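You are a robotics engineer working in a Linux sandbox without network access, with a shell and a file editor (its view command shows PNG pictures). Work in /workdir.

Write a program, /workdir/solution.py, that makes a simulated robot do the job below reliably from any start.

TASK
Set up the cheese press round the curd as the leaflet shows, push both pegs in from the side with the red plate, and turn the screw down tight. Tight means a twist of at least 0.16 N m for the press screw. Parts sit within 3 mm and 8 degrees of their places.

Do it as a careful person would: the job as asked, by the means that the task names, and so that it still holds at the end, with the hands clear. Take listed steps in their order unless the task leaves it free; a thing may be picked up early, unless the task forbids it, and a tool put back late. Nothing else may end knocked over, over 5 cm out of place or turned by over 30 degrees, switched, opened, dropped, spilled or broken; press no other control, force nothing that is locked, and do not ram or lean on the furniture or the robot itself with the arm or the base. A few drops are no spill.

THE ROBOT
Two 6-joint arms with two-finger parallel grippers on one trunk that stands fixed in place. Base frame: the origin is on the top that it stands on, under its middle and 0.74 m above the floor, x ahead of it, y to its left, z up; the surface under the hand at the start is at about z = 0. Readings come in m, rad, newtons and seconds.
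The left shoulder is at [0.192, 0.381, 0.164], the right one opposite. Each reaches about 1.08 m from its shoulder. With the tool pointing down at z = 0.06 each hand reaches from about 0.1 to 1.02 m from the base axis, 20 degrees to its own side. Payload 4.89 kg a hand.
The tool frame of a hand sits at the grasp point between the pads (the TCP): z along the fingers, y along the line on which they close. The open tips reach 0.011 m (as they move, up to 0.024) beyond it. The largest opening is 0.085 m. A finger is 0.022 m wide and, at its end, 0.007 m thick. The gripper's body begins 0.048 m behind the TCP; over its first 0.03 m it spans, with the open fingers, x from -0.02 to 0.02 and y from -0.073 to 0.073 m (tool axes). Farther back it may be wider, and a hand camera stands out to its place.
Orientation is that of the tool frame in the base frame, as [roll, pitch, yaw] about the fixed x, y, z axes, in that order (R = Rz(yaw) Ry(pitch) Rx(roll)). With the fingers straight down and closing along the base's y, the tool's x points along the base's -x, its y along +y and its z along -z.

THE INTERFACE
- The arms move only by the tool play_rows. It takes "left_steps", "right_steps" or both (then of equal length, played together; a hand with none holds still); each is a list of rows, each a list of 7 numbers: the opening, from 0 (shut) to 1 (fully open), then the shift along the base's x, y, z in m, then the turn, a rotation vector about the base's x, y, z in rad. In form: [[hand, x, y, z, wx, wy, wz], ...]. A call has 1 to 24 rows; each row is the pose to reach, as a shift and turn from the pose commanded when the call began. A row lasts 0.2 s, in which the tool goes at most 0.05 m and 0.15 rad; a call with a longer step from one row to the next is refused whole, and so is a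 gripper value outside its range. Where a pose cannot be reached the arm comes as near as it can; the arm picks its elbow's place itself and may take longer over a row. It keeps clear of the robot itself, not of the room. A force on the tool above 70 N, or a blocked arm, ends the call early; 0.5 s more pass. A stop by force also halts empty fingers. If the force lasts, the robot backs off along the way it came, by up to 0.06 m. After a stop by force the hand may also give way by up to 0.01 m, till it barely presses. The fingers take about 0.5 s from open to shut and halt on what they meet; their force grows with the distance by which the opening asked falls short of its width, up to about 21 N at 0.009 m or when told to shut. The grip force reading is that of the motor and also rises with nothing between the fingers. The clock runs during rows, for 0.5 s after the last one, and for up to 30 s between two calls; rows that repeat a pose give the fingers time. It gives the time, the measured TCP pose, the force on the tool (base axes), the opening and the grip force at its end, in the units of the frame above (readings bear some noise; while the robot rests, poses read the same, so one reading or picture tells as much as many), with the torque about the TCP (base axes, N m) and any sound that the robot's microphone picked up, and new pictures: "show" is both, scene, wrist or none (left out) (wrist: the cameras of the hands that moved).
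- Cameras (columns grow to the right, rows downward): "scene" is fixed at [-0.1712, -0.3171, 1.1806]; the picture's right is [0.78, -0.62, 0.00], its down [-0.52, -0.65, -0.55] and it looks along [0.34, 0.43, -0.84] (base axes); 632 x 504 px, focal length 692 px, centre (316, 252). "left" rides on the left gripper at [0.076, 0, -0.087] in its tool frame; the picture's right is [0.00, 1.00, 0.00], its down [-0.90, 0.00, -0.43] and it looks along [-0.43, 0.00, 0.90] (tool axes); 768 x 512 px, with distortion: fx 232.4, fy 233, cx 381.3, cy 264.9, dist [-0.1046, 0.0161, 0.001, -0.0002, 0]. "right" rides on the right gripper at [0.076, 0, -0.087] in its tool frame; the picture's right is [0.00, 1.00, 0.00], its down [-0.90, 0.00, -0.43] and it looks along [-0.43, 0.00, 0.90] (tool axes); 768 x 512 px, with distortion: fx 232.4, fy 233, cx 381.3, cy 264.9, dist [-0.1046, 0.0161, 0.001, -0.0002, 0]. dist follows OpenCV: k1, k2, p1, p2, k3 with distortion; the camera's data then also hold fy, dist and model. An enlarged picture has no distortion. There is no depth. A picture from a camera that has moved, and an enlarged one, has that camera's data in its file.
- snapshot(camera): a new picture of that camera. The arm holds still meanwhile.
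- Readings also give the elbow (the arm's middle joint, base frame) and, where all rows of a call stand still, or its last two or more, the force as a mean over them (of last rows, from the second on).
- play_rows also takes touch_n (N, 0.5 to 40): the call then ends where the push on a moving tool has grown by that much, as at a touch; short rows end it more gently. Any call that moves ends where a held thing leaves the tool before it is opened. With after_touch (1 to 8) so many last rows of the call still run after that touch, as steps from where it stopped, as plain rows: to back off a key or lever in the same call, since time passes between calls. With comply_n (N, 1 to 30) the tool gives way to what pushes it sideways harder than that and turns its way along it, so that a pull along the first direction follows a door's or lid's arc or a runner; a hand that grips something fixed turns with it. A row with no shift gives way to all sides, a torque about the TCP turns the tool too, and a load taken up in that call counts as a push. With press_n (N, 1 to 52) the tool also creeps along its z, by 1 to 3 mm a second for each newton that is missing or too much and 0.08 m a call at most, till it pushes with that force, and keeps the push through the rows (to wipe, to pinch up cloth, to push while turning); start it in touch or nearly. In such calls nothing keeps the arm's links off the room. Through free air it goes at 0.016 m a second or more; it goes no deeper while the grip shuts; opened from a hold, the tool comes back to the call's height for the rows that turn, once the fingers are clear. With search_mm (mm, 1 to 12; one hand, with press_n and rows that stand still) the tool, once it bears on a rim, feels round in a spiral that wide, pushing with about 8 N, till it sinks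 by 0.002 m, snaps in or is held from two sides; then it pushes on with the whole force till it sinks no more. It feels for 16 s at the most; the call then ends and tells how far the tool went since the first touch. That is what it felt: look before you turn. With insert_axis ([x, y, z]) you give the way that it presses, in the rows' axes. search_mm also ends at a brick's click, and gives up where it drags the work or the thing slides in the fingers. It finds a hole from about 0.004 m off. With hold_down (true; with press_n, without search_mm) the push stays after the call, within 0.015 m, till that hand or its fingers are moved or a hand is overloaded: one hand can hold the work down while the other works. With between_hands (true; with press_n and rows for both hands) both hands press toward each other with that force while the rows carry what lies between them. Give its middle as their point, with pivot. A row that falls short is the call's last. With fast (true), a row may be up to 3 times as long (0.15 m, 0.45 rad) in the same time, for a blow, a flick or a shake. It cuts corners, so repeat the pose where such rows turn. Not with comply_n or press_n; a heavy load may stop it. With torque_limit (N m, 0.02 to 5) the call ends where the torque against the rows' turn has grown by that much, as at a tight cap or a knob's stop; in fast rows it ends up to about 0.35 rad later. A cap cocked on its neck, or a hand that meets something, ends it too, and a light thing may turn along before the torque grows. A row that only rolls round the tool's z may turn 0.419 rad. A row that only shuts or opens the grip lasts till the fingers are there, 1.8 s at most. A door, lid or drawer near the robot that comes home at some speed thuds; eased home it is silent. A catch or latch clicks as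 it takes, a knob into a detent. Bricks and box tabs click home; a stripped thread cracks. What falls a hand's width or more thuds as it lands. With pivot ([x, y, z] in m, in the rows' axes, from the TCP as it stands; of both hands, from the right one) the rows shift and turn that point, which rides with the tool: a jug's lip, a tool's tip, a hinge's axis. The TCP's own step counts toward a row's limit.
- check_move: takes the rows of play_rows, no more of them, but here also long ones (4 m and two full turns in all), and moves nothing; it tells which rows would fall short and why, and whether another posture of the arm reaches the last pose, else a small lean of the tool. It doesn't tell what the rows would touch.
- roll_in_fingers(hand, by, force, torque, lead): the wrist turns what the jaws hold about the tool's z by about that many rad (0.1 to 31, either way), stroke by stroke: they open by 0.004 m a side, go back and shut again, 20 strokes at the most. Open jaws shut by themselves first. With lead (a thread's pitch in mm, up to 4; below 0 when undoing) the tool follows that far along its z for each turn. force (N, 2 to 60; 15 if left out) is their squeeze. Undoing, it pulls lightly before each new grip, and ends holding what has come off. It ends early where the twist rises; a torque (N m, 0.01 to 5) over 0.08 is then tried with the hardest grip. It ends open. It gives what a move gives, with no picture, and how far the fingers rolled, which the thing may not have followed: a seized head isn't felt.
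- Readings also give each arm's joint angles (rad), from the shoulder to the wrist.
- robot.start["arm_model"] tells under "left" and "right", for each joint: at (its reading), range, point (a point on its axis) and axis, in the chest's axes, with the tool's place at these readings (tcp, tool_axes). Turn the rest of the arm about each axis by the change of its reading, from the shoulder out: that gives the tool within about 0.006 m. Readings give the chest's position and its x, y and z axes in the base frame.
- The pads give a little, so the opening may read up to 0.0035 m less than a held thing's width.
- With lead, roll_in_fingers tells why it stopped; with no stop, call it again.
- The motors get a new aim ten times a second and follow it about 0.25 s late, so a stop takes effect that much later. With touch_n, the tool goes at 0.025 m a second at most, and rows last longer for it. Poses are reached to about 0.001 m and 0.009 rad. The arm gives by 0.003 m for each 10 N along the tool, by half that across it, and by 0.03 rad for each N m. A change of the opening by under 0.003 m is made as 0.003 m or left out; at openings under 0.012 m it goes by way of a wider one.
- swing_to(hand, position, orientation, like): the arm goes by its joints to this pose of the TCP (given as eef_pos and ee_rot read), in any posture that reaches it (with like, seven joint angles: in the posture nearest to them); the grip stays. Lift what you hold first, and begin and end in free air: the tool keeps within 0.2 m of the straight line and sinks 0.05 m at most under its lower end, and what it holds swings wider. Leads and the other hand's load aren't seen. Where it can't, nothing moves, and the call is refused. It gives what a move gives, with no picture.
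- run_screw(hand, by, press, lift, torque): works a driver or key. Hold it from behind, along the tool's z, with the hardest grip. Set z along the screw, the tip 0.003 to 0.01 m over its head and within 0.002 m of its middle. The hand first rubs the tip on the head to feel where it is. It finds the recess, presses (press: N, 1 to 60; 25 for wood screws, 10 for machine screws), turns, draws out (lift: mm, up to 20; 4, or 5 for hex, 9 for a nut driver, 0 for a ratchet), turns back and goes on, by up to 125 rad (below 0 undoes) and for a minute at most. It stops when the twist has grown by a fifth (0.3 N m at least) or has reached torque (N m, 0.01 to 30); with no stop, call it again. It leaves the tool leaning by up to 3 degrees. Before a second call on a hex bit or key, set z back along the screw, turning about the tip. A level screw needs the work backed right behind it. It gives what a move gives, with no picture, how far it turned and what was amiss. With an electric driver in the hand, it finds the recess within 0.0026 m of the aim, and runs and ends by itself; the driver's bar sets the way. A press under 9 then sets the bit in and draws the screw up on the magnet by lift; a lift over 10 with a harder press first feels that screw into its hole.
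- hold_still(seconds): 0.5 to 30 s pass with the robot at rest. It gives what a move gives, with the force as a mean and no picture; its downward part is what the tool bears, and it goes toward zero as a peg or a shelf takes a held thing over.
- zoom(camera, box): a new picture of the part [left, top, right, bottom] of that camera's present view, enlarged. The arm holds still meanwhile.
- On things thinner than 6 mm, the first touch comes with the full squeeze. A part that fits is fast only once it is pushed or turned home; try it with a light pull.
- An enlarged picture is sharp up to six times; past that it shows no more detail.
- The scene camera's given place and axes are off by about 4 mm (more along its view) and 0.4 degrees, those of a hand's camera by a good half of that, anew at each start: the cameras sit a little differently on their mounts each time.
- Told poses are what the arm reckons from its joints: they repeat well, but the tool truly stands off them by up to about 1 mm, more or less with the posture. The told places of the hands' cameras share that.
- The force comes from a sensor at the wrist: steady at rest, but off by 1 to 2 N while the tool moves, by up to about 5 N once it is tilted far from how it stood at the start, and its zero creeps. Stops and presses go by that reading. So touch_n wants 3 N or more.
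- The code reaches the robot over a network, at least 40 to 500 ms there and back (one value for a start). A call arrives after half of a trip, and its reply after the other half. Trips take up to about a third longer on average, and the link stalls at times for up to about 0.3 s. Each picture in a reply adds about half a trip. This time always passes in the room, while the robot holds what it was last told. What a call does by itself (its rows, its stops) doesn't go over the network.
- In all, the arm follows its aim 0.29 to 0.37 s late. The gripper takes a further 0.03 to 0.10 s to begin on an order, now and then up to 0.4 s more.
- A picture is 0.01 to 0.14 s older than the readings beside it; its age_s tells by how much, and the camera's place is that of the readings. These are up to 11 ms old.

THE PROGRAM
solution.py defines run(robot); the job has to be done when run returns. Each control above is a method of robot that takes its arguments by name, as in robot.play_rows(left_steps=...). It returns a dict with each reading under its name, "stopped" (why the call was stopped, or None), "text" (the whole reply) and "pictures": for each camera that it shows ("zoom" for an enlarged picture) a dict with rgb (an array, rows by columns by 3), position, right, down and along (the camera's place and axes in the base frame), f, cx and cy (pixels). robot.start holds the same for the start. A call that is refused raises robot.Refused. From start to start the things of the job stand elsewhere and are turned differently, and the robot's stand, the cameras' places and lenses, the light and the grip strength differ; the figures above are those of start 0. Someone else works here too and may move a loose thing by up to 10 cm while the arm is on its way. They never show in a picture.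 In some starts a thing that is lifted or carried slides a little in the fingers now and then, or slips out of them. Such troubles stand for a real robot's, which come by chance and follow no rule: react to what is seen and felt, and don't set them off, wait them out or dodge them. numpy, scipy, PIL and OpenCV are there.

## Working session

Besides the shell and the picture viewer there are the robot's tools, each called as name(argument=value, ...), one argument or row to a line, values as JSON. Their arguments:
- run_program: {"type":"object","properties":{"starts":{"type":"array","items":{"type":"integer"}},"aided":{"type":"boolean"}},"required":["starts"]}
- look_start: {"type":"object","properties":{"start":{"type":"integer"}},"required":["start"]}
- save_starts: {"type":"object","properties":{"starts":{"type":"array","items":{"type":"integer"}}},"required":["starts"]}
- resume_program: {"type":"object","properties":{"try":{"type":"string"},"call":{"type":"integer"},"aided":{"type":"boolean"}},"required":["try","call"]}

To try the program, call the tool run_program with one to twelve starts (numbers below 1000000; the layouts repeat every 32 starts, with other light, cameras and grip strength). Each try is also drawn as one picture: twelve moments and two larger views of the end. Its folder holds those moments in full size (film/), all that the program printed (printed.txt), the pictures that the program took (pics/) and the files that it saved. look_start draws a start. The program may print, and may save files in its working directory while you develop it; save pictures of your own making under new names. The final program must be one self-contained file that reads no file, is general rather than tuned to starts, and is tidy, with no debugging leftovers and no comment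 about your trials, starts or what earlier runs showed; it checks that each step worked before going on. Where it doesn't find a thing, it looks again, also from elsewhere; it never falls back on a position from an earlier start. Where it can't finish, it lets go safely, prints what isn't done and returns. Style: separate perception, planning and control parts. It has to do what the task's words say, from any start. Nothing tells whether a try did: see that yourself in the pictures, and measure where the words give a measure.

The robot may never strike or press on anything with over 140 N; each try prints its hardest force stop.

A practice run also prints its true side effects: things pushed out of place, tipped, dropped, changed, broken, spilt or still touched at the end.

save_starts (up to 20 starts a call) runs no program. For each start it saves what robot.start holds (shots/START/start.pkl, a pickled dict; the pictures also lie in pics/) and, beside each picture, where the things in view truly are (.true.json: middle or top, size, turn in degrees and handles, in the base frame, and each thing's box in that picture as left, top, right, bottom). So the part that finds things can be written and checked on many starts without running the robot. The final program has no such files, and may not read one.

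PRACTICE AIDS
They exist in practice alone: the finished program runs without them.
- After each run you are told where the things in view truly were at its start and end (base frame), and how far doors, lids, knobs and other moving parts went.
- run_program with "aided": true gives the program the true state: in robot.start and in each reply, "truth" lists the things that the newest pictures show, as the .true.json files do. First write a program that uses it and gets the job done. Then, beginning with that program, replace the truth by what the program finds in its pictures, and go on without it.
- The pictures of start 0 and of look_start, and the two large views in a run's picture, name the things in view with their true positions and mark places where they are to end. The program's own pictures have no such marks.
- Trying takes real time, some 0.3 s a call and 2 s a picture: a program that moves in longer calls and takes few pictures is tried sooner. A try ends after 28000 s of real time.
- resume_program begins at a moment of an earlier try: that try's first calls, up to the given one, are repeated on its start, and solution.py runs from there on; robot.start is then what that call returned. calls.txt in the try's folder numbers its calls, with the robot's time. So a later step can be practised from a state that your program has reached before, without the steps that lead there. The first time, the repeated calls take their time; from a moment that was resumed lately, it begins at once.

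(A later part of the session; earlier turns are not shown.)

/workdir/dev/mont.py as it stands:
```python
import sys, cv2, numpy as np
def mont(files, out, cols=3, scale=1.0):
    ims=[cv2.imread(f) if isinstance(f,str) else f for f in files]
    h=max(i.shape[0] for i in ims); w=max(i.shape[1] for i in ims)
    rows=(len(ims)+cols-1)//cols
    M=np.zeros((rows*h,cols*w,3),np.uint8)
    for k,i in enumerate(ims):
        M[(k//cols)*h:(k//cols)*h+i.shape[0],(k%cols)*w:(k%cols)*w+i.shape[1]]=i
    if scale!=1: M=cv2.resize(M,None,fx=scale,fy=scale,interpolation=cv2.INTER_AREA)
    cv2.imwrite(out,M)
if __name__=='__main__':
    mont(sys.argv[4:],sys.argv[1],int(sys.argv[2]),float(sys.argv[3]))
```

View /workdir/viz/m1.png

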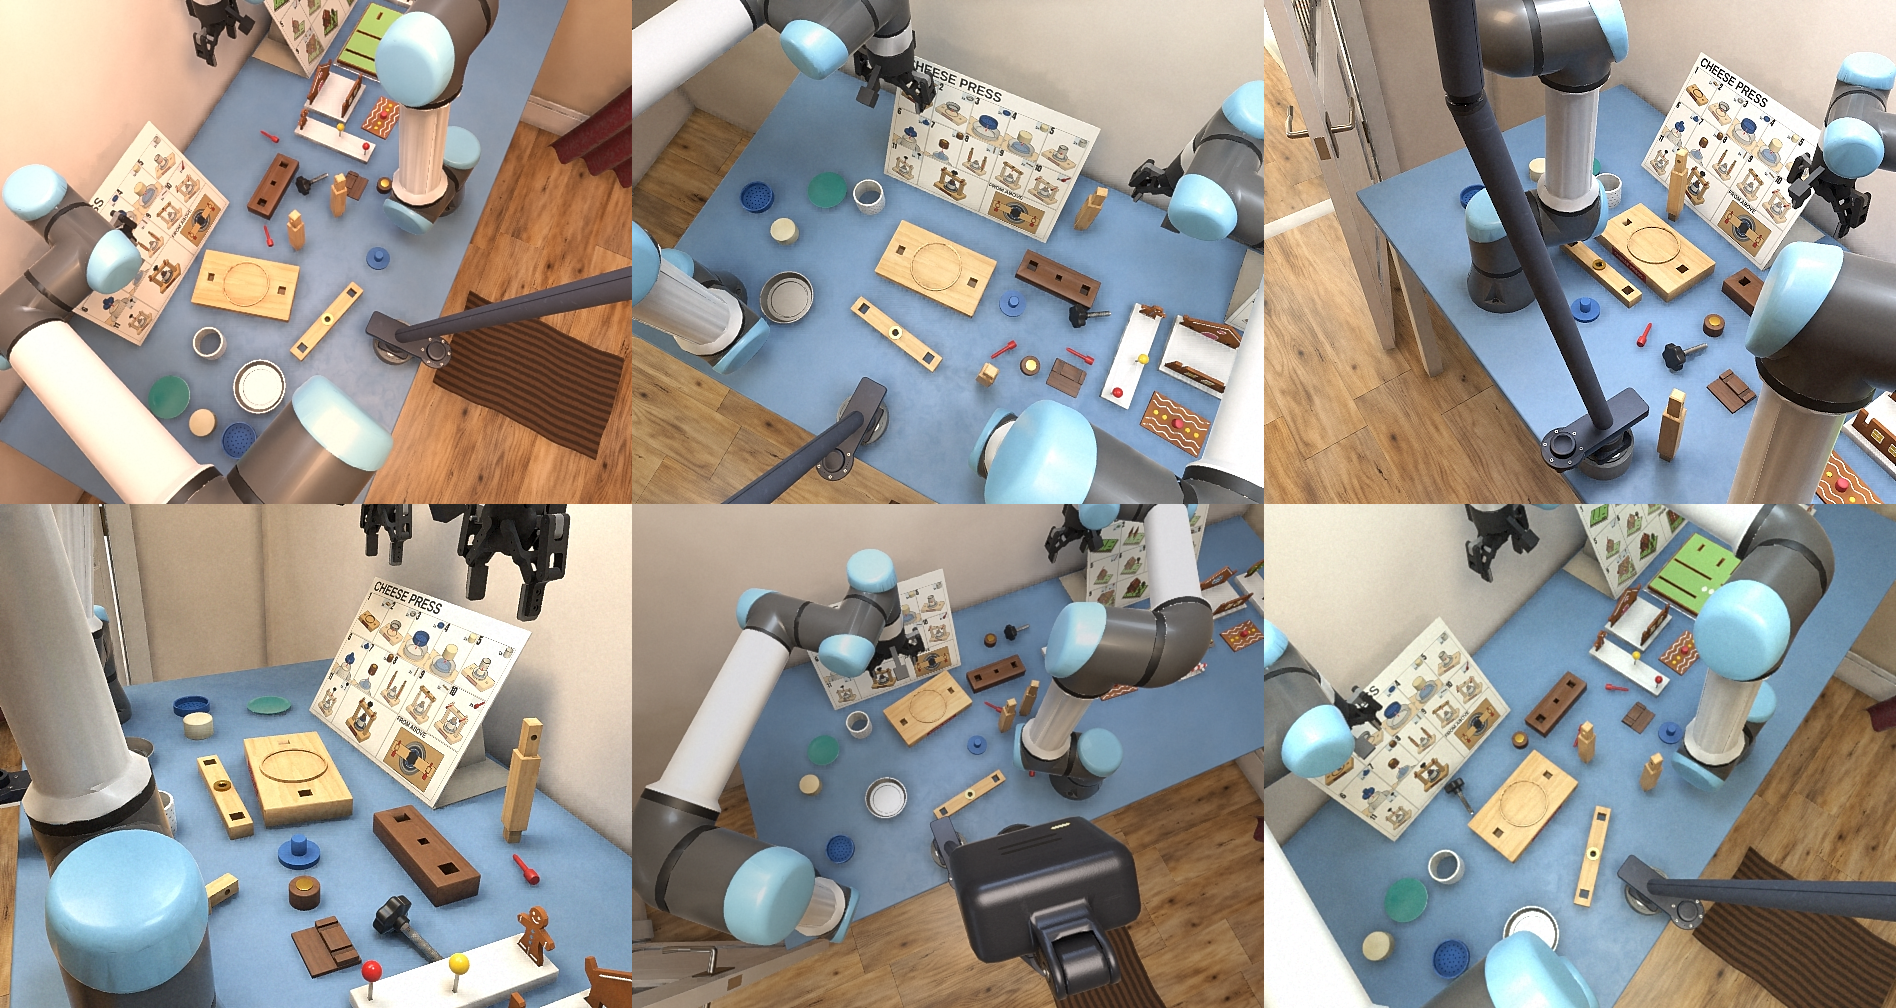

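```bash
cd /workdir; python3 dev/mont.py viz/m3.png 3 1 shots/{13,14,15,16,17,18}/pics/000_scene.png
cat > dev/truth.py <<'EOF'
import json,pickle
def truth(s):
    T={}
    for c in ('scene','left','right'):
        for t in json.load(open(f'/workdir/shots/{s}/pics/000_{c}.true.json'))['things']:
            T[(t['name'],tuple(t['centre']))]=t
    return list(T.values())
if __name__=='__main__':
  import collections
  D=collections.defaultdict(list)
  for s in range(20):
    for t in truth(s): D[t['name']].append((s,t))
  for n,l in D.items():
    print(n, set(tuple(t['size']) for s,t in l))
    print('   '+' | '.join(f"{s}: {t['centre'][0]:.2f},{t['centre'][1]:.2f} {t['yaw']:.0f}"+(f" T{t['tilt']}" if t['tilt'] not in (0,13,77,78) or (t['tilt']==0 and n in('press screw','locking peg')) else '') for s,t in l))
EOF
python3 dev/truth.py
```

```text
cheese press base {(0.236, 0.136, 0.041)}
   0: 0.36,0.31 -93 | 1: 0.38,0.03 15 | 2: 0.35,0.01 91 | 3: 0.36,0.31 -88 | 4: 0.35,0.02 -98 | 5: 0.41,-0.10 -76 | 6: 0.34,0.01 -91 | 7: 0.37,0.02 -87 | 8: 0.34,-0.07 -88 | 9: 0.37,0.01 98 | 10: 0.38,0.02 -59 | 11: 0.38,0.01 -87 | 12: 0.38,-0.05 -98 | 13: 0.35,0.12 -90 | 14: 0.34,0.23 -87 | 15: 0.34,-0.08 -92 | 16: 0.34,0.01 -90 | 17: 0.36,-0.08 -89 | 18: 0.34,0.12 -93 | 19: 0.35,0.23 -160
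press post {(0.028, 0.03, 0.191)}
   0: 0.24,0.05 -158 | 0: 0.14,0.09 -155 | 1: 0.32,-0.12 -19 | 1: 0.27,-0.25 -39 | 2: 0.18,-0.18 175 | 2: 0.59,-0.24 13 | 3: 0.08,-0.07 -154 | 3: 0.48,0.37 -69 | 4: 0.10,-0.24 -154 T90 | 4: 0.59,-0.24 164 | 5: 0.27,-0.29 -3 | 5: 0.29,-0.37 148 | 6: 0.30,-0.17 -4 | 6: 0.14,-0.20 -24 | 7: 0.38,-0.25 0 | 7: 0.48,-0.07 132 | 8: 0.33,-0.47 142 | 8: 0.40,-0.47 11 | 9: 0.37,-0.33 55 | 9: 0.16,-0.14 -44 T82 | 10: 0.19,-0.20 113 | 10: 0.38,-0.24 -109 | 11: 0.60,-0.20 55 | 11: 0.52,-0.25 -2 | 12: 0.09,-0.11 8 | 12: 0.23,-0.17 51 T90 | 13: 0.28,-0.11 83 | 13: 0.18,-0.07 81 | 14: 0.47,0.16 36 | 14: 0.36,0.04 -63 | 15: 0.47,-0.04 -122 | 15: 0.34,-0.37 177 | 16: 0.45,-0.06 -111 | 16: 0.29,-0.21 65 T88 | 17: 0.62,-0.44 47 | 17: 0.47,-0.19 28 | 18: 0.45,0.23 53 | 18: 0.34,-0.04 -154 | 19: 0.59,-0.03 -48 | 19: 0.59,-0.12 144
locking peg {(0.016, 0.061, 0.016)}
   0: 0.26,0.14 11 | 0: 0.14,-0.04 98 | 1: 0.40,-0.11 -137 | 1: 0.53,-0.38 -99 | 2: 0.32,-0.35 -2 | 2: 0.25,-0.20 58 | 3: 0.56,-0.04 -53 | 3: 0.21,0.15 -59 | 4: 0.56,-0.31 -15 | 5: 0.35,-0.29 -54 | 5: 0.13,-0.32 -118 T12 | 6: 0.35,-0.21 16 T6 | 6: 0.35,-0.38 121 | 7: 0.17,-0.22 -151 | 7: 0.32,-0.25 56 | 8: 0.21,-0.22 2 | 8: 0.35,-0.39 -64 | 9: 0.27,-0.14 -7 T79 | 9: 0.37,-0.26 -48 | 10: 0.35,-0.34 -30 | 10: 0.20,-0.29 -88 | 11: 0.33,-0.17 30 | 12: 0.54,-0.32 103 | 12: 0.24,-0.12 -179 T17 | 13: 0.16,0.03 36 | 13: 0.64,-0.21 -63 | 14: 0.34,-0.14 83 | 14: 0.55,-0.17 -63 | 15: 0.15,-0.55 -151 | 15: 0.31,-0.26 -50 | 16: 0.39,-0.37 -120 | 16: 0.24,-0.24 -46 | 17: 0.28,-0.32 -94 | 17: 0.27,-0.36 -68 | 18: 0.14,-0.23 32 | 18: 0.15,-0.34 -88 | 19: 0.52,0.03 27 | 19: 0.12,-0.12 161
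whey dish {(0.114, 0.114, 0.024)}
   0: 0.19,0.53 19 | 1: 0.24,0.23 -92 | 2: 0.14,0.27 128 | 3: 0.26,0.54 -87 | 4: 0.09,0.20 116 | 5: 0.20,0.11 130 | 6: 0.14,0.22 101 | 7: 0.29,0.23 -90 | 8: 0.26,0.20 44 | 9: 0.06,0.14 176 | 10: 0.17,0.23 -171 | 11: 0.23,0.27 82 | 12: 0.26,0.21 -84 | 13: 0.08,0.26 5 | 14: 0.25,0.42 -89 | 15: 0.33,0.14 -91 | 16: 0.27,0.23 -3 | 17: 0.24,0.13 -95 | 18: 0.25,0.32 -93 | 19: 0.25,0.45 -56
drainer {(0.076, 0.076, 0.018)}
   0: 0.23,0.71 7 | 1: 0.22,0.34 94 | 2: 0.32,0.47 -74 | 3: 0.14,0.68 -149 | 4: 0.26,0.38 35 | 5: 0.12,0.27 72 | 6: 0.25,0.36 104 | 7: 0.16,0.25 -145 | 8: 0.12,-0.07 84 | 9: 0.26,0.44 68 | 10: 0.20,0.35 -82 | 11: 0.21,0.45 161 | 12: 0.28,0.39 -116 | 13: 0.22,0.32 62 | 14: 0.28,0.57 68 | 15: 0.33,0.28 -49 | 16: 0.23,0.36 167 | 17: 0.28,0.28 109 | 18: 0.28,0.47 -88 | 19: 0.12,0.62 -98
round curd {(0.056, 0.056, 0.036)}
   0: 0.52,0.61 -93 | 1: 0.31,0.35 -177 | 2: 0.27,0.36 87 | 3: 0.32,0.67 -103 | 4: 0.24,0.26 140 | 5: 0.32,0.30 -81 | 6: 0.39,0.43 -180 | 7: 0.44,0.21 53 | 8: 0.56,0.25 53 | 9: 0.29,0.31 54 | 10: 0.53,0.32 -18 | 11: 0.37,0.25 173 | 12: 0.46,0.23 -69 | 13: 0.58,0.46 128 | 14: 0.55,0.59 -52 | 15: 0.48,0.28 120 T7 | 16: 0.56,0.37 -115 | 17: 0.55,0.23 142 | 18: 0.34,0.60 -58 | 19: 0.40,0.64 44
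mould hoop {(0.066, 0.066, 0.052)}
   0: 0.42,0.50 135 | 1: 0.38,0.19 -150 | 2: 0.43,0.23 36 | 3: 0.39,0.51 113 | 4: 0.11,-0.03 129 | 5: 0.44,0.11 -111 | 6: 0.38,0.23 29 | 7: 0.30,0.46 136 | 8: 0.31,0.38 -74 | 9: 0.42,0.23 -81 | 10: 0.31,0.26 91 | 11: 0.45,0.20 -12 | 12: 0.43,0.13 -4 | 13: 0.39,0.32 0 | 14: 0.45,0.41 99 | 15: 0.47,0.08 -6 | 16: 0.45,0.20 102 | 17: 0.45,0.33 -90 | 18: 0.37,0.31 -84 | 19: 0.41,0.43 -26
follower {(0.059, 0.059, 0.033)}
   0: 0.12,0.29 111 | 1: 0.12,-0.18 -117 | 2: 0.35,-0.17 -59 | 3: 0.15,0.27 77 | 4: 0.29,-0.17 112 | 5: 0.25,-0.19 13 | 6: 0.17,-0.35 94 | 7: 0.34,-0.16 17 | 8: 0.13,-0.18 -95 | 9: 0.28,-0.19 159 | 10: 0.21,-0.13 -100 | 11: 0.12,-0.11 -76 | 12: 0.04,-0.30 -3 | 13: 0.18,0.15 163 | 14: 0.27,0.04 97 | 15: 0.14,-0.22 -5 | 16: 0.19,-0.16 -12 | 17: 0.14,-0.28 -57 | 18: 0.13,0.13 59 | 19: 0.29,0.05 43
pressure block {(0.04, 0.04, 0.026)}
   0: 0.10,0.19 -154 | 1: 0.18,-0.37 -91 | 2: 0.25,-0.26 96 | 3: 0.33,0.09 -179 | 4: 0.27,-0.25 43 | 5: 0.57,-0.38 -171 | 6: 0.46,-0.11 -80 | 7: 0.44,-0.37 154 | 8: 0.23,-0.29 77 | 9: 0.17,-0.21 -20 | 10: 0.56,-0.23 116 | 11: 0.35,-0.27 120 | 12: 0.23,-0.04 119 | 13: 0.19,-0.16 103 | 14: 0.13,0.03 142 | 15: 0.12,-0.11 106 | 16: 0.32,-0.13 -97 | 17: 0.61,-0.30 80 | 18: 0.31,-0.11 -93 | 19: 0.14,-0.02 -118
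cross beam {(0.224, 0.036, 0.029)}
   0: 0.25,0.32 -90 | 1: 0.16,0.02 -106 | 2: 0.18,0.02 -100 | 3: 0.24,0.33 -86 | 4: 0.23,0.01 -90 | 5: 0.12,-0.11 100 | 6: 0.14,0.01 -66 | 7: 0.24,-0.07 86 | 8: 0.24,-0.01 -90 | 9: 0.22,0.03 -94 | 10: 0.10,-0.03 78 | 11: 0.23,0.02 -70 | 12: 0.16,0.10 -92 | 13: 0.25,0.07 -90 | 14: 0.12,0.17 44 | 15: 0.23,-0.09 -90 | 17: 0.22,-0.09 -100 | 18: 0.22,0.09 -87 | 19: 0.16,0.18 91
press screw {(0.052, 0.045, 0.088)}
   0: 0.52,0.08 165 | 1: 0.36,-0.30 150 | 2: 0.41,-0.34 -146 | 3: 0.25,0.07 -95 | 4: 0.35,-0.37 -162 | 5: 0.57,-0.48 -171 | 6: 0.47,0.09 72 | 7: 0.04,-0.18 -81 | 8: 0.58,-0.38 144 | 9: 0.39,-0.17 -12 | 10: 0.35,-0.17 89 | 11: 0.24,-0.25 168 | 12: 0.17,-0.18 5 | 13: 0.47,0.13 113 | 14: 0.29,-0.04 -82 | 15: 0.22,-0.32 -5 | 16: 0.38,-0.18 176 | 17: 0.41,-0.28 -40 T0 | 18: 0.46,0.03 -179 | 19: 0.35,-0.07 164
post holder {(0.176, 0.064, 0.034)}
   0: 0.45,0.06 -90 | 2: 0.45,-0.24 -90 | 3: 0.45,0.06 -90 | 4: 0.45,-0.24 -90 | 6: 0.45,-0.24 -90 | 7: 0.45,-0.24 -90 | 9: 0.45,-0.23 -83 | 10: 0.45,-0.24 -90 | 13: 0.45,-0.14 -90 | 14: 0.45,-0.04 -90 | 16: 0.45,-0.24 -90 | 17: 0.45,-0.34 -90 | 18: 0.45,-0.14 -90 | 19: 0.45,-0.04 -90
gingerbread man {(0.054, 0.007, 0.078)}
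   0: 0.46,-0.14 -90 | 1: 0.46,-0.45 -90 | 2: 0.46,-0.45 -90 | 3: 0.46,-0.14 -90 | 4: 0.46,-0.45 -90 | 5: 0.46,-0.55 -90 | 6: 0.46,-0.45 -90 | 7: 0.46,-0.45 -90 | 8: 0.46,-0.55 -90 | 9: 0.46,-0.45 -90 | 10: 0.46,-0.45 -90 | 11: 0.46,-0.45 -90 | 12: 0.46,-0.49 -90 | 16: 0.46,-0.45 -90 | 17: 0.46,-0.55 -90
yellow lollipop {(0.021, 0.021, 0.061)}
   0: 0.35,-0.16 -90 | 3: 0.35,-0.16 -90 | 4: 0.35,-0.46 -90 | 5: 0.35,-0.56 -90 | 8: 0.35,-0.56 -90 | 15: 0.35,-0.56 -90
leaflet {(0.42, 0.193, 0.265)}
   1: 0.63,0.06 -90 | 2: 0.61,0.03 -89 | 4: 0.60,0.08 -84 | 6: 0.62,0.05 -89 | 7: 0.63,0.07 -90 | 8: 0.60,-0.08 -89 | 9: 0.62,0.08 -89 | 10: 0.62,0.06 -90 | 11: 0.62,0.06 -90 | 12: 0.62,0.01 -90 | 13: 0.62,0.15 -90 | 14: 0.61,0.28 -89 | 15: 0.62,-0.04 -90 | 16: 0.62,0.05 -90 | 17: 0.62,-0.04 -90 | 18: 0.62,0.17 -89 | 19: 0.61,0.29 -93
door gable {(0.147, 0.007, 0.105)}
   1: 0.47,-0.57 -90 | 5: 0.47,-0.68 -90 | 11: 0.47,-0.57 -90 | 12: 0.47,-0.62 -90
curd saucer {(0.091, 0.091, 0.008)}
   11: 0.41,0.34 -90 | 13: 0.41,0.43 -90 | 14: 0.41,0.54 -90 | 16: 0.41,0.34 -90 | 18: 0.41,0.43 -90 | 19: 0.41,0.54 -90
red lollipop {(0.021, 0.021, 0.061)}
   15: 0.27,-0.53 -90
```

View /workdir/viz/m2.png

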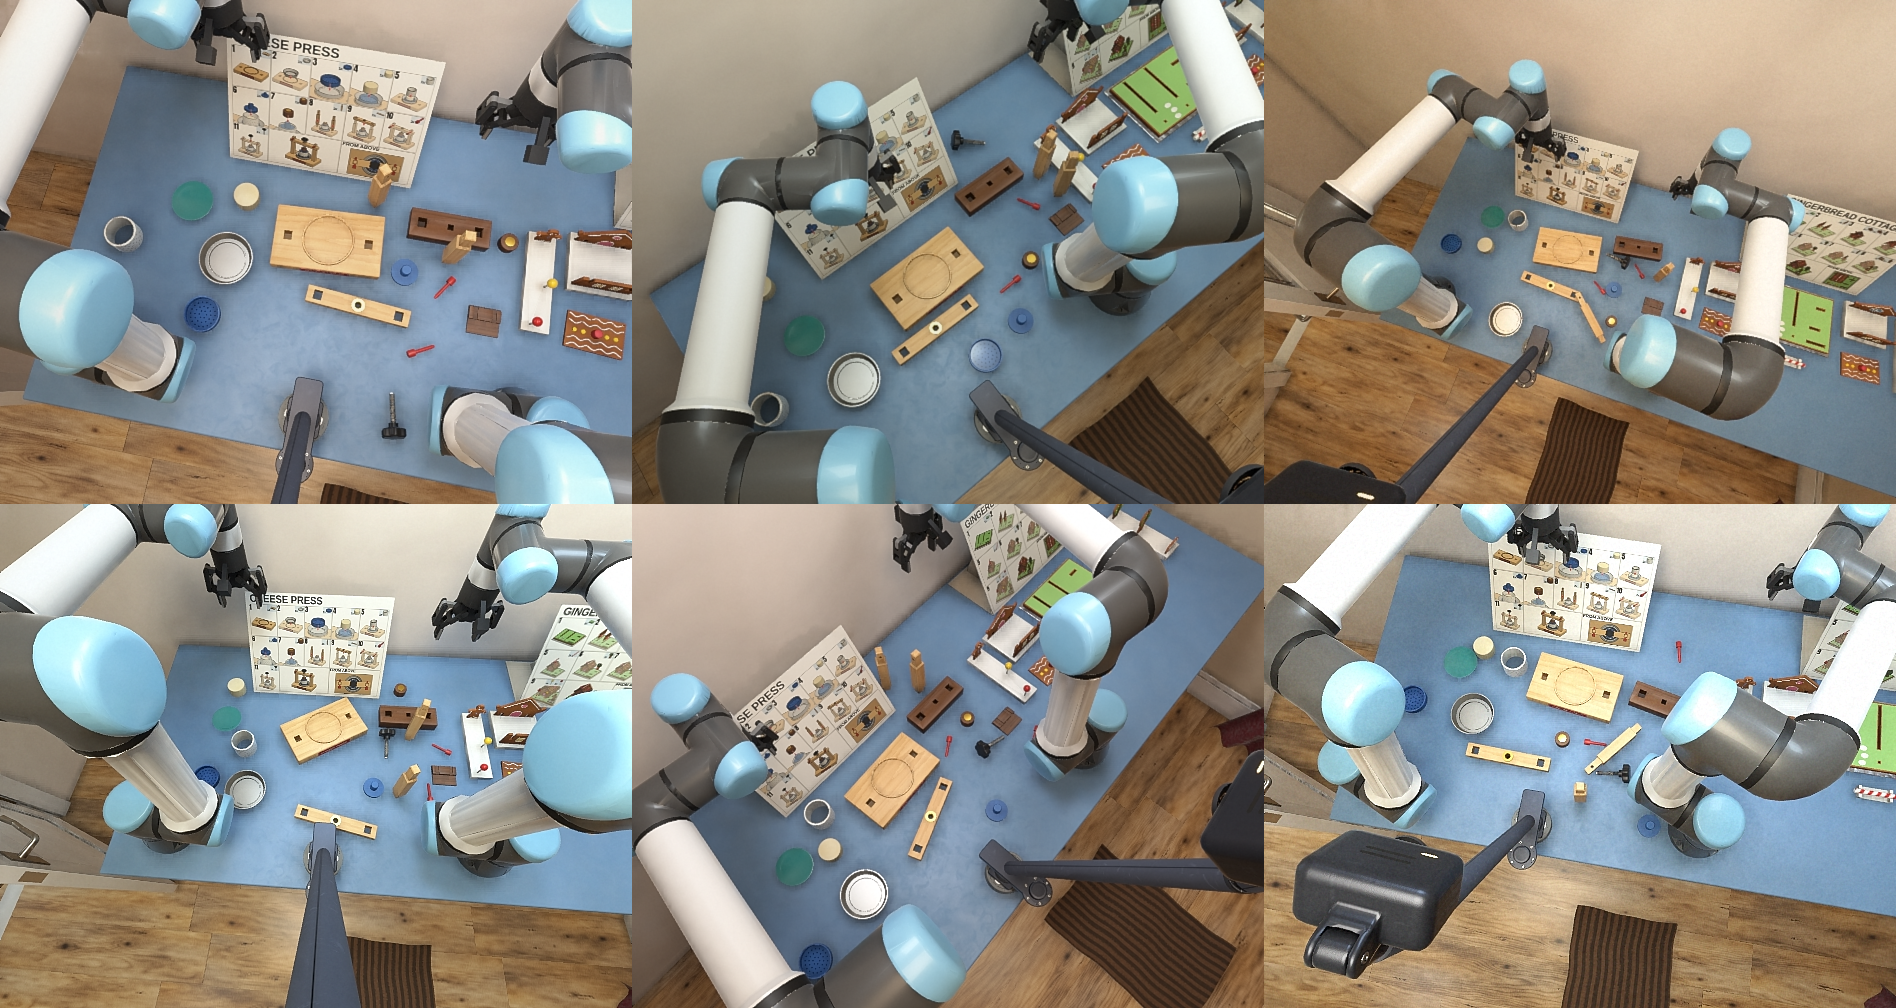

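View /workdir/viz/m3.png

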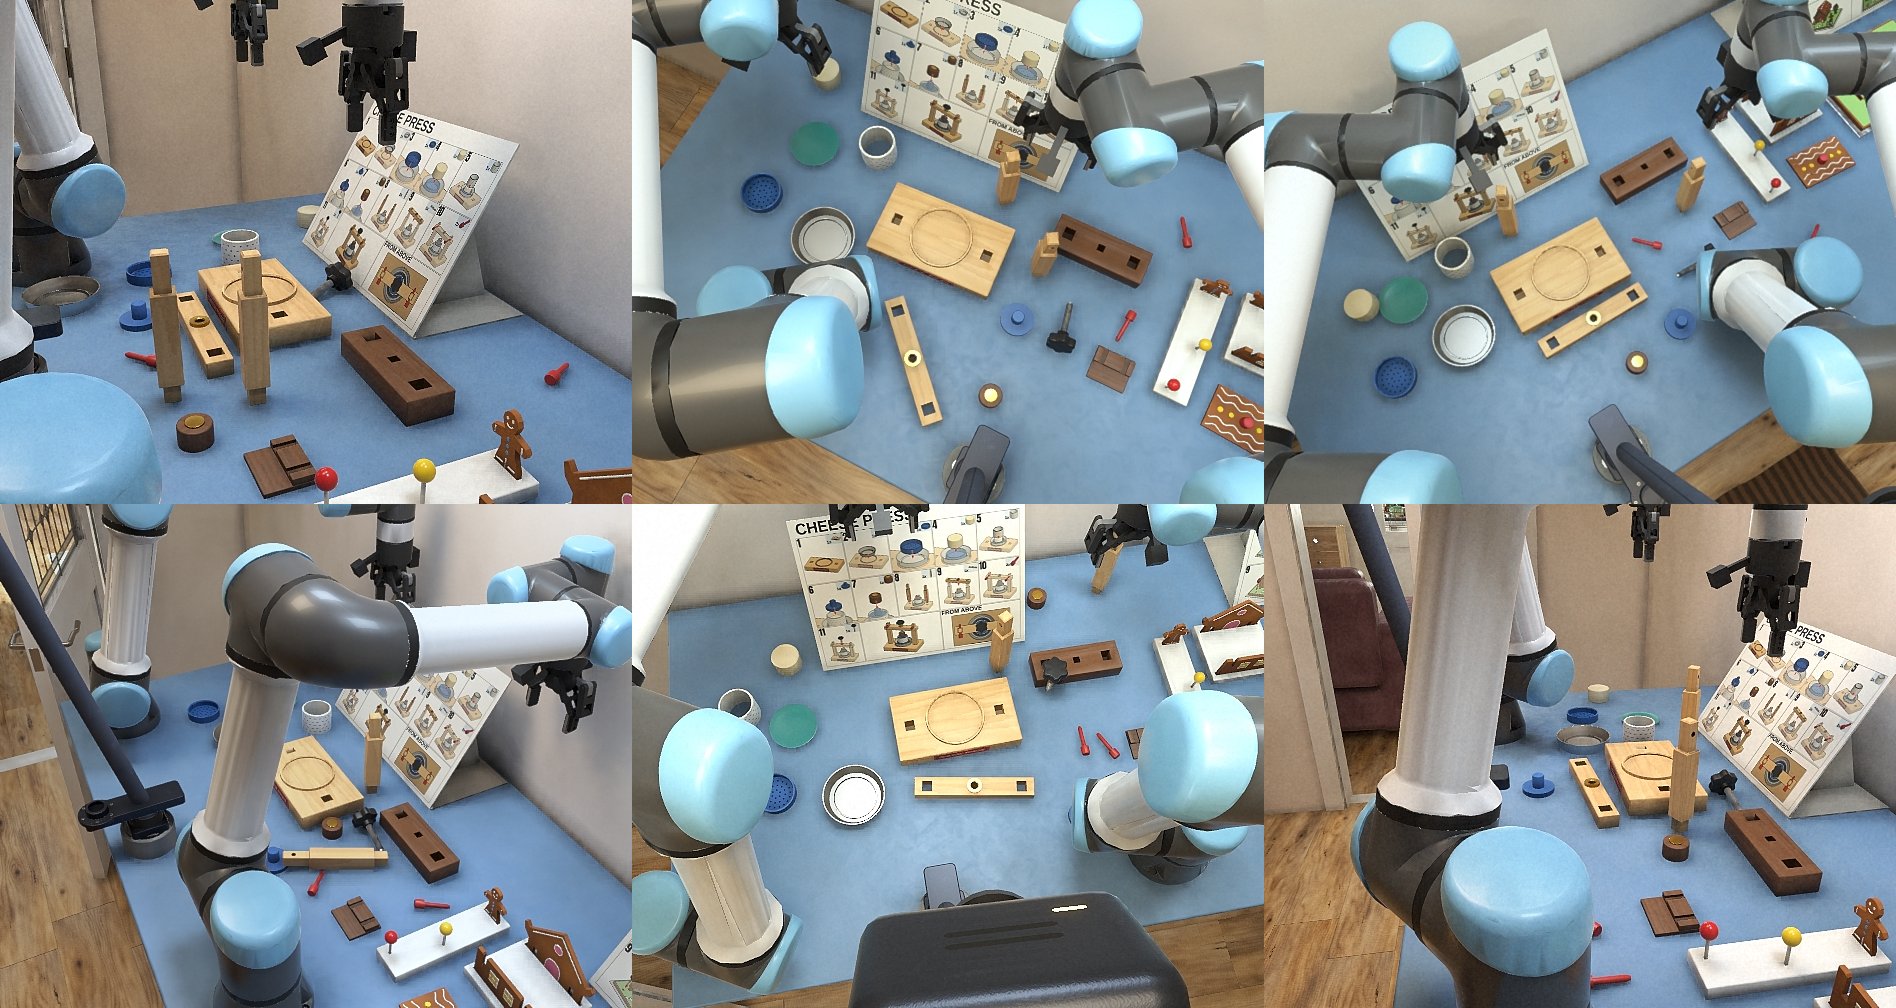

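```bash
cd /workdir; cat > dev/qlib.py <<'EOF'
import numpy as np, cv2, pickle, time, os
from scipy.spatial.transform import Rotation as Rot
DOWN=np.diag([-1.,1,-1])
def rz(a): return Rot.from_rotvec([0,0,a]).as_matrix()
def rv(v): return Rot.from_rotvec(v).as_matrix()
class Q:
    def __init__(s,robot):
        s.r=robot; s.last=robot.start; s.open={'left':1.,'right':1.}; s.pic=dict(robot.start['pictures'] or {})
    def pose(s,h):
        return np.array(s.last[h+'_eef_pos']), Rot.from_euler('xyz',s.last[h+'_ee_rot']).as_matrix()
    def move(s,h,p,R=None,o=None,step=0.045,**kw):
        p0,R0=s.pose(h)
        if R is None: R=R0
        if o is not None: s.open[h]=o
        d=np.array(p)-p0; w=Rot.from_matrix(R@R0.T).as_rotvec()
        n=max(1,int(np.ceil(max(np.linalg.norm(d)/step,np.linalg.norm(w)/0.14))))
        done=0
        while done<n:
            m=min(24,n-done)
            rows=[[s.open[h],*(d*k/n),*(w*k/n)] for k in range(1,m+1)]
            s.last=s.r.play_rows(**{h+'_steps':[[float(x) for x in r] for r in rows]},**kw)
            done+=m
            if s.last['stopped']: print('stopped',s.last['stopped']); break
        return s.last
    def rel(s,h,d,**kw):
        return s.move(h,s.pose(h)[0]+np.array(d),**kw)
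    def grip(s,h,o):
        s.open[h]=o
        s.last=s.r.play_rows(**{h+'_steps':[[o,0,0,0,0,0,0]]*3}); return s.last
    def cam(s,c):
        if c=='scene': return s.r.start['pictures']['scene'] if 'scene' not in s.pic else s.pic['scene']
        p,R=s.pose(c)
        return dict(position=p+R@[0.076,0,-0.087],right=R@[0,1,0],down=R@[-.9025,0,-.4307],along=R@[-.4307,0,.9025],f=232.4,fy=233,cx=381.3,cy=264.9,dist=[-0.1046,0.0161,0.001,-0.0002,0])
    def px(s,c,P):
        k=s.cam(c); d=np.array(P)-k['position']
        x,y,z=d@k['right'],d@k['down'],d@k['along']; x/=z;y/=z
        if 'dist' in k:
            r2=x*x+y*y; g=1+k['dist'][0]*r2+k['dist'][1]*r2*r2; x*=g;y*=g
        return k['cx']+k['f']*x,k['cy']+k['f']*y,k['f']/z
    def zoom(s,c,P,half):
        u,v,sc=s.px(c,P); W,H=(632,504) if c=='scene' else (768,512)
        hh=max(half*sc,H/12); hw=hh*W/H
        u=np.clip(u,hw,W-hw); v=np.clip(v,hh,H-hh)
        r=s.r.zoom(camera=c,box=[int(u-hw),int(v-hh),int(u+hw),int(v+hh)])
        return r
EOF
cat > solution.py <<'EOF'
import sys,os,time
sys.path.insert(0,'/workdir/dev')
from qlib import *
def run(robot):
    print(os.getcwd())
    q=Q(robot)
    T={}
    for t in robot.start['truth']: T.setdefault(t['name'],[]).append(np.array(t['centre']))
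    t0=time.time()
    def top(h,P,half,z=0.26,off=(0,0),yaw=0):
        R=rz(yaw)@DOWN
        c=np.array([P[0]+off[0],P[1]+off[1],z+0.087])
        r=q.move(h,c-R@[0.076,0,-0.087],R)
        print(r['text'] if 0 else (r['clock'],time.time()-t0,np.round(q.pose(h)[0]-(c-R@[0.076,0,-0.087]),4),r[h+'_ee_rot'],r[h+'_force']))
        r=q.zoom(h,P,half)
        return r
    q.move('right',[0.45,-0.4,0.32])
    q.move('left',[0.40,0.45,0.32])
    for n,half,z in (('whey dish',0.07,0.24),('drainer',0.05,0.12),('round curd',0.05,0.24),('mould hoop',0.05,0.14),('follower',0.04,0.12),('cheese press base',0.09,0.24),('cross beam',0.08,0.24)):
        P=T[n][0].copy()
        top('left',P,half,0.25)
        r=top('left',P,half,z)
        q.rel('left',[0,0,0.25-z])
    print(r['text']); print(r.keys()); print({k:v for k,v in r['pictures']['zoom'].items() if k!='rgb'})
    q.move('left',[0.40,0.55,0.32])
    for n,half in (('press post',0.11),('pressure block',0.03),('press screw',0.05),('locking peg',0.04),('follower',0.04),('drainer',0.04),('whey dish',0.06),('mould hoop',0.04),('cross beam',0.05),('cheese press base',0.08)):
        for P in T[n]:
            q.zoom('scene',P,half)
    print(time.time()-t0)
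EOF
```

```text
(no output)
```

run_program(
  starts=[13],
  aided=true,
)

```text
start 13: the program ran to its end; ended at 39 s after 50 calls; force stops 0; side effects: none; picture: runs/003_start13/film.png
truly, at the start (base frame, m): cheese press base middle [0.355, 0.115, 0.021], turned -90.0 degrees; press post middle [0.276, -0.112, 0.096], turned 83.0 degrees; locking peg middle [0.164, 0.033, 0.006], turned 36.0 degrees; press post middle [0.184, -0.068, 0.096], turned 81.0 degrees; locking peg middle [0.644, -0.21, 0.006], turned -63.0 degrees; whey dish middle [0.079, 0.264, 0.012], turned 5.0 degrees; drainer middle [0.221, 0.316, 0.009], turned 62.0 degrees; round curd middle [0.582, 0.464, 0.018], turned 128.0 degrees; mould hoop middle [0.386, 0.32, 0.026], turned 0.0 degrees; follower middle [0.18, 0.15, 0.017], turned 163.0 degrees; pressure block middle [0.191, -0.159, 0.013], turned 103.0 degrees; cross beam middle [0.251, 0.068, 0.015], turned -90.0 degrees; press screw middle [0.467, 0.128, 0.016], turned 113.0 degrees; leaflet middle [0.619, 0.155, 0.133], turned -90.0 degrees; post holder middle [0.445, -0.14, 0.017], turned -90.0 degrees; curd saucer middle [0.41, 0.435, 0.004], turned -90.0 degrees
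truly, at the end (base frame, m): cheese press base middle [0.355, 0.115, 0.021], turned -90.0 degrees; press post middle [0.276, -0.112, 0.096], turned 83.0 degrees; locking peg middle [0.164, 0.033, 0.006], turned 36.0 degrees; press post middle [0.184, -0.068, 0.096], turned 81.0 degrees; locking peg middle [0.644, -0.21, 0.006], turned -63.0 degrees; drainer middle [0.221, 0.316, 0.009], turned 62.0 degrees; round curd middle [0.582, 0.464, 0.018], turned 128.0 degrees; mould hoop middle [0.386, 0.32, 0.026], turned 0.0 degrees; follower middle [0.18, 0.15, 0.017], turned 163.0 degrees; pressure block middle [0.191, -0.159, 0.013], turned 103.0 degrees; cross beam middle [0.251, 0.068, 0.015], turned -90.0 degrees; press screw middle [0.467, 0.128, 0.016], turned 113.0 degrees; door gable middle [0.475, -0.475, 0.059], turned -90.0 degrees; gingerbread man middle [0.46, -0.345, 0.045], turned -90.0 degrees; yellow lollipop middle [0.355, -0.357, 0.037], turned -90.0 degrees; side wall middle [0.375, -0.475, 0.038], turned -90.0 degrees
/workdir/runs/003_start13
(6.6, 4.149484634399414, array([ 0.0012, -0.0001,  0.0007]), [3.14, 0.003, 3.14], [-0.1, 0.1, -0.1])
(8.5, 5.985746622085571, array([-0.0005,  0.0007,  0.    ]), [-3.138, -0.009, 3.14], [0.0, 0.0, 0.4])
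(11.0, 8.153836727142334, array([ 0.0003, -0.0003,  0.0002]), [-3.141, -0.002, -3.134], [-0.5, -0.2, 0.0])
(12.4, 9.663459062576294, array([-0.001 , -0.0001,  0.0008]), [3.14, 0.002, 3.139], [0.1, 0.0, 0.6])
(16.3, 12.64904236793518, array([ 0.0005,  0.0007, -0.0001]), [3.14, 0.0, 3.14], [-0.2, -0.1, -0.2])
(17.3, 13.840332269668579, array([-0.0006, -0.0006,  0.0006]), [3.138, 0.003, 3.14], [0.0, -0.1, 0.6])
(20.2, 16.1507351398468, array([-0.0006,  0.    , -0.0002]), [-3.138, 0.0, 3.14], [0.2, 0.1, 0.0])
(21.7, 17.540948629379272, array([ 0.0009, -0.0002, -0.0002]), [-3.134, -0.003, 3.14], [-0.2, -0.1, 0.6])
(25.0, 20.133541107177734, array([ 0.    ,  0.0006, -0.0005]), [3.138, 0.005, -3.134], [0.0, 0.4, 0.2])
(26.4, 21.87623643875122, array([0.0004, 0.0004, 0.0006]), [3.139, -0.005, 3.14], [-0.2, 0.1, 0.4])
(29.5, 24.300779819488525, array([0.0008, 0.0001, 0.0003]), [-3.14, -0.002, 3.14], [-0.3, 0.2, -0.1])
(30.5, 25.687997341156006, array([-0.0011, -0.0005,  0.0002]), [3.141, -0.002, 3.14], [0.3, 0.0, 0.8])
(32.9, 27.797406673431396, array([ 0.0001,  0.    , -0.0001]), [3.14, 0.002, 3.14], [0.3, 0.1, 0.3])
(33.9, 29.080878496170044, array([-0.0001, -0.0001, -0.0005]), [3.141, -0.002, 3.14], [0.1, 0.2, 0.2])
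3.46 times; it has an f, cx and cy of its own
dict_keys(['stopped', 'text', '3.46 times; it has an f, cx and cy of its own', 'truth', 'pictures'])
{'position': array([0.2527, 0.0673, 0.3261]), 'right': array([ 8.0e-04,  1.0e+00, -2.3e-03]), 'down': array([9.035e-01, 4.000e-04, 4.285e-01]), 'along': array([ 0.4285, -0.0025, -0.9035]), 'f': 803.0, 'cx': 384.9, 'cy': 657.0, 'age_s': 0.051}
38.02468276023865
```

```bash
cd /workdir; ls runs/003_start13/pics/*.png | tr '\n' ' ' | sed 's#runs/003_start13/pics/##g'; P=($(ls runs/003_start13/pics/*zoom.png)); python3 dev/mont.py viz/a.png 2 1 ${P[1]} ${P[3]} ${P[7]} ${P[9]} ${P[11]} ${P[13]}; python3 dev/mont.py viz/b.png 3 1 ${P[@]:14:6};  python3 dev/mont.py viz/c.png 3 1 ${P[@]:20:6}
```

```text
000_left.png 000_right.png 000_scene.png 005_zoom.png 007_zoom.png 010_zoom.png 013_zoom.png 016_zoom.png 018_zoom.png 022_zoom.png 024_zoom.png 028_zoom.png 030_zoom.png 034_zoom.png 036_zoom.png 039_zoom.png 041_zoom.png 045_zoom.png 046_zoom.png 047_zoom.png 048_zoom.png 049_zoom.png 050_zoom.png 051_zoom.png 052_zoom.png 053_zoom.png 054_zoom.png 055_zoom.png 056_zoom.png 
```

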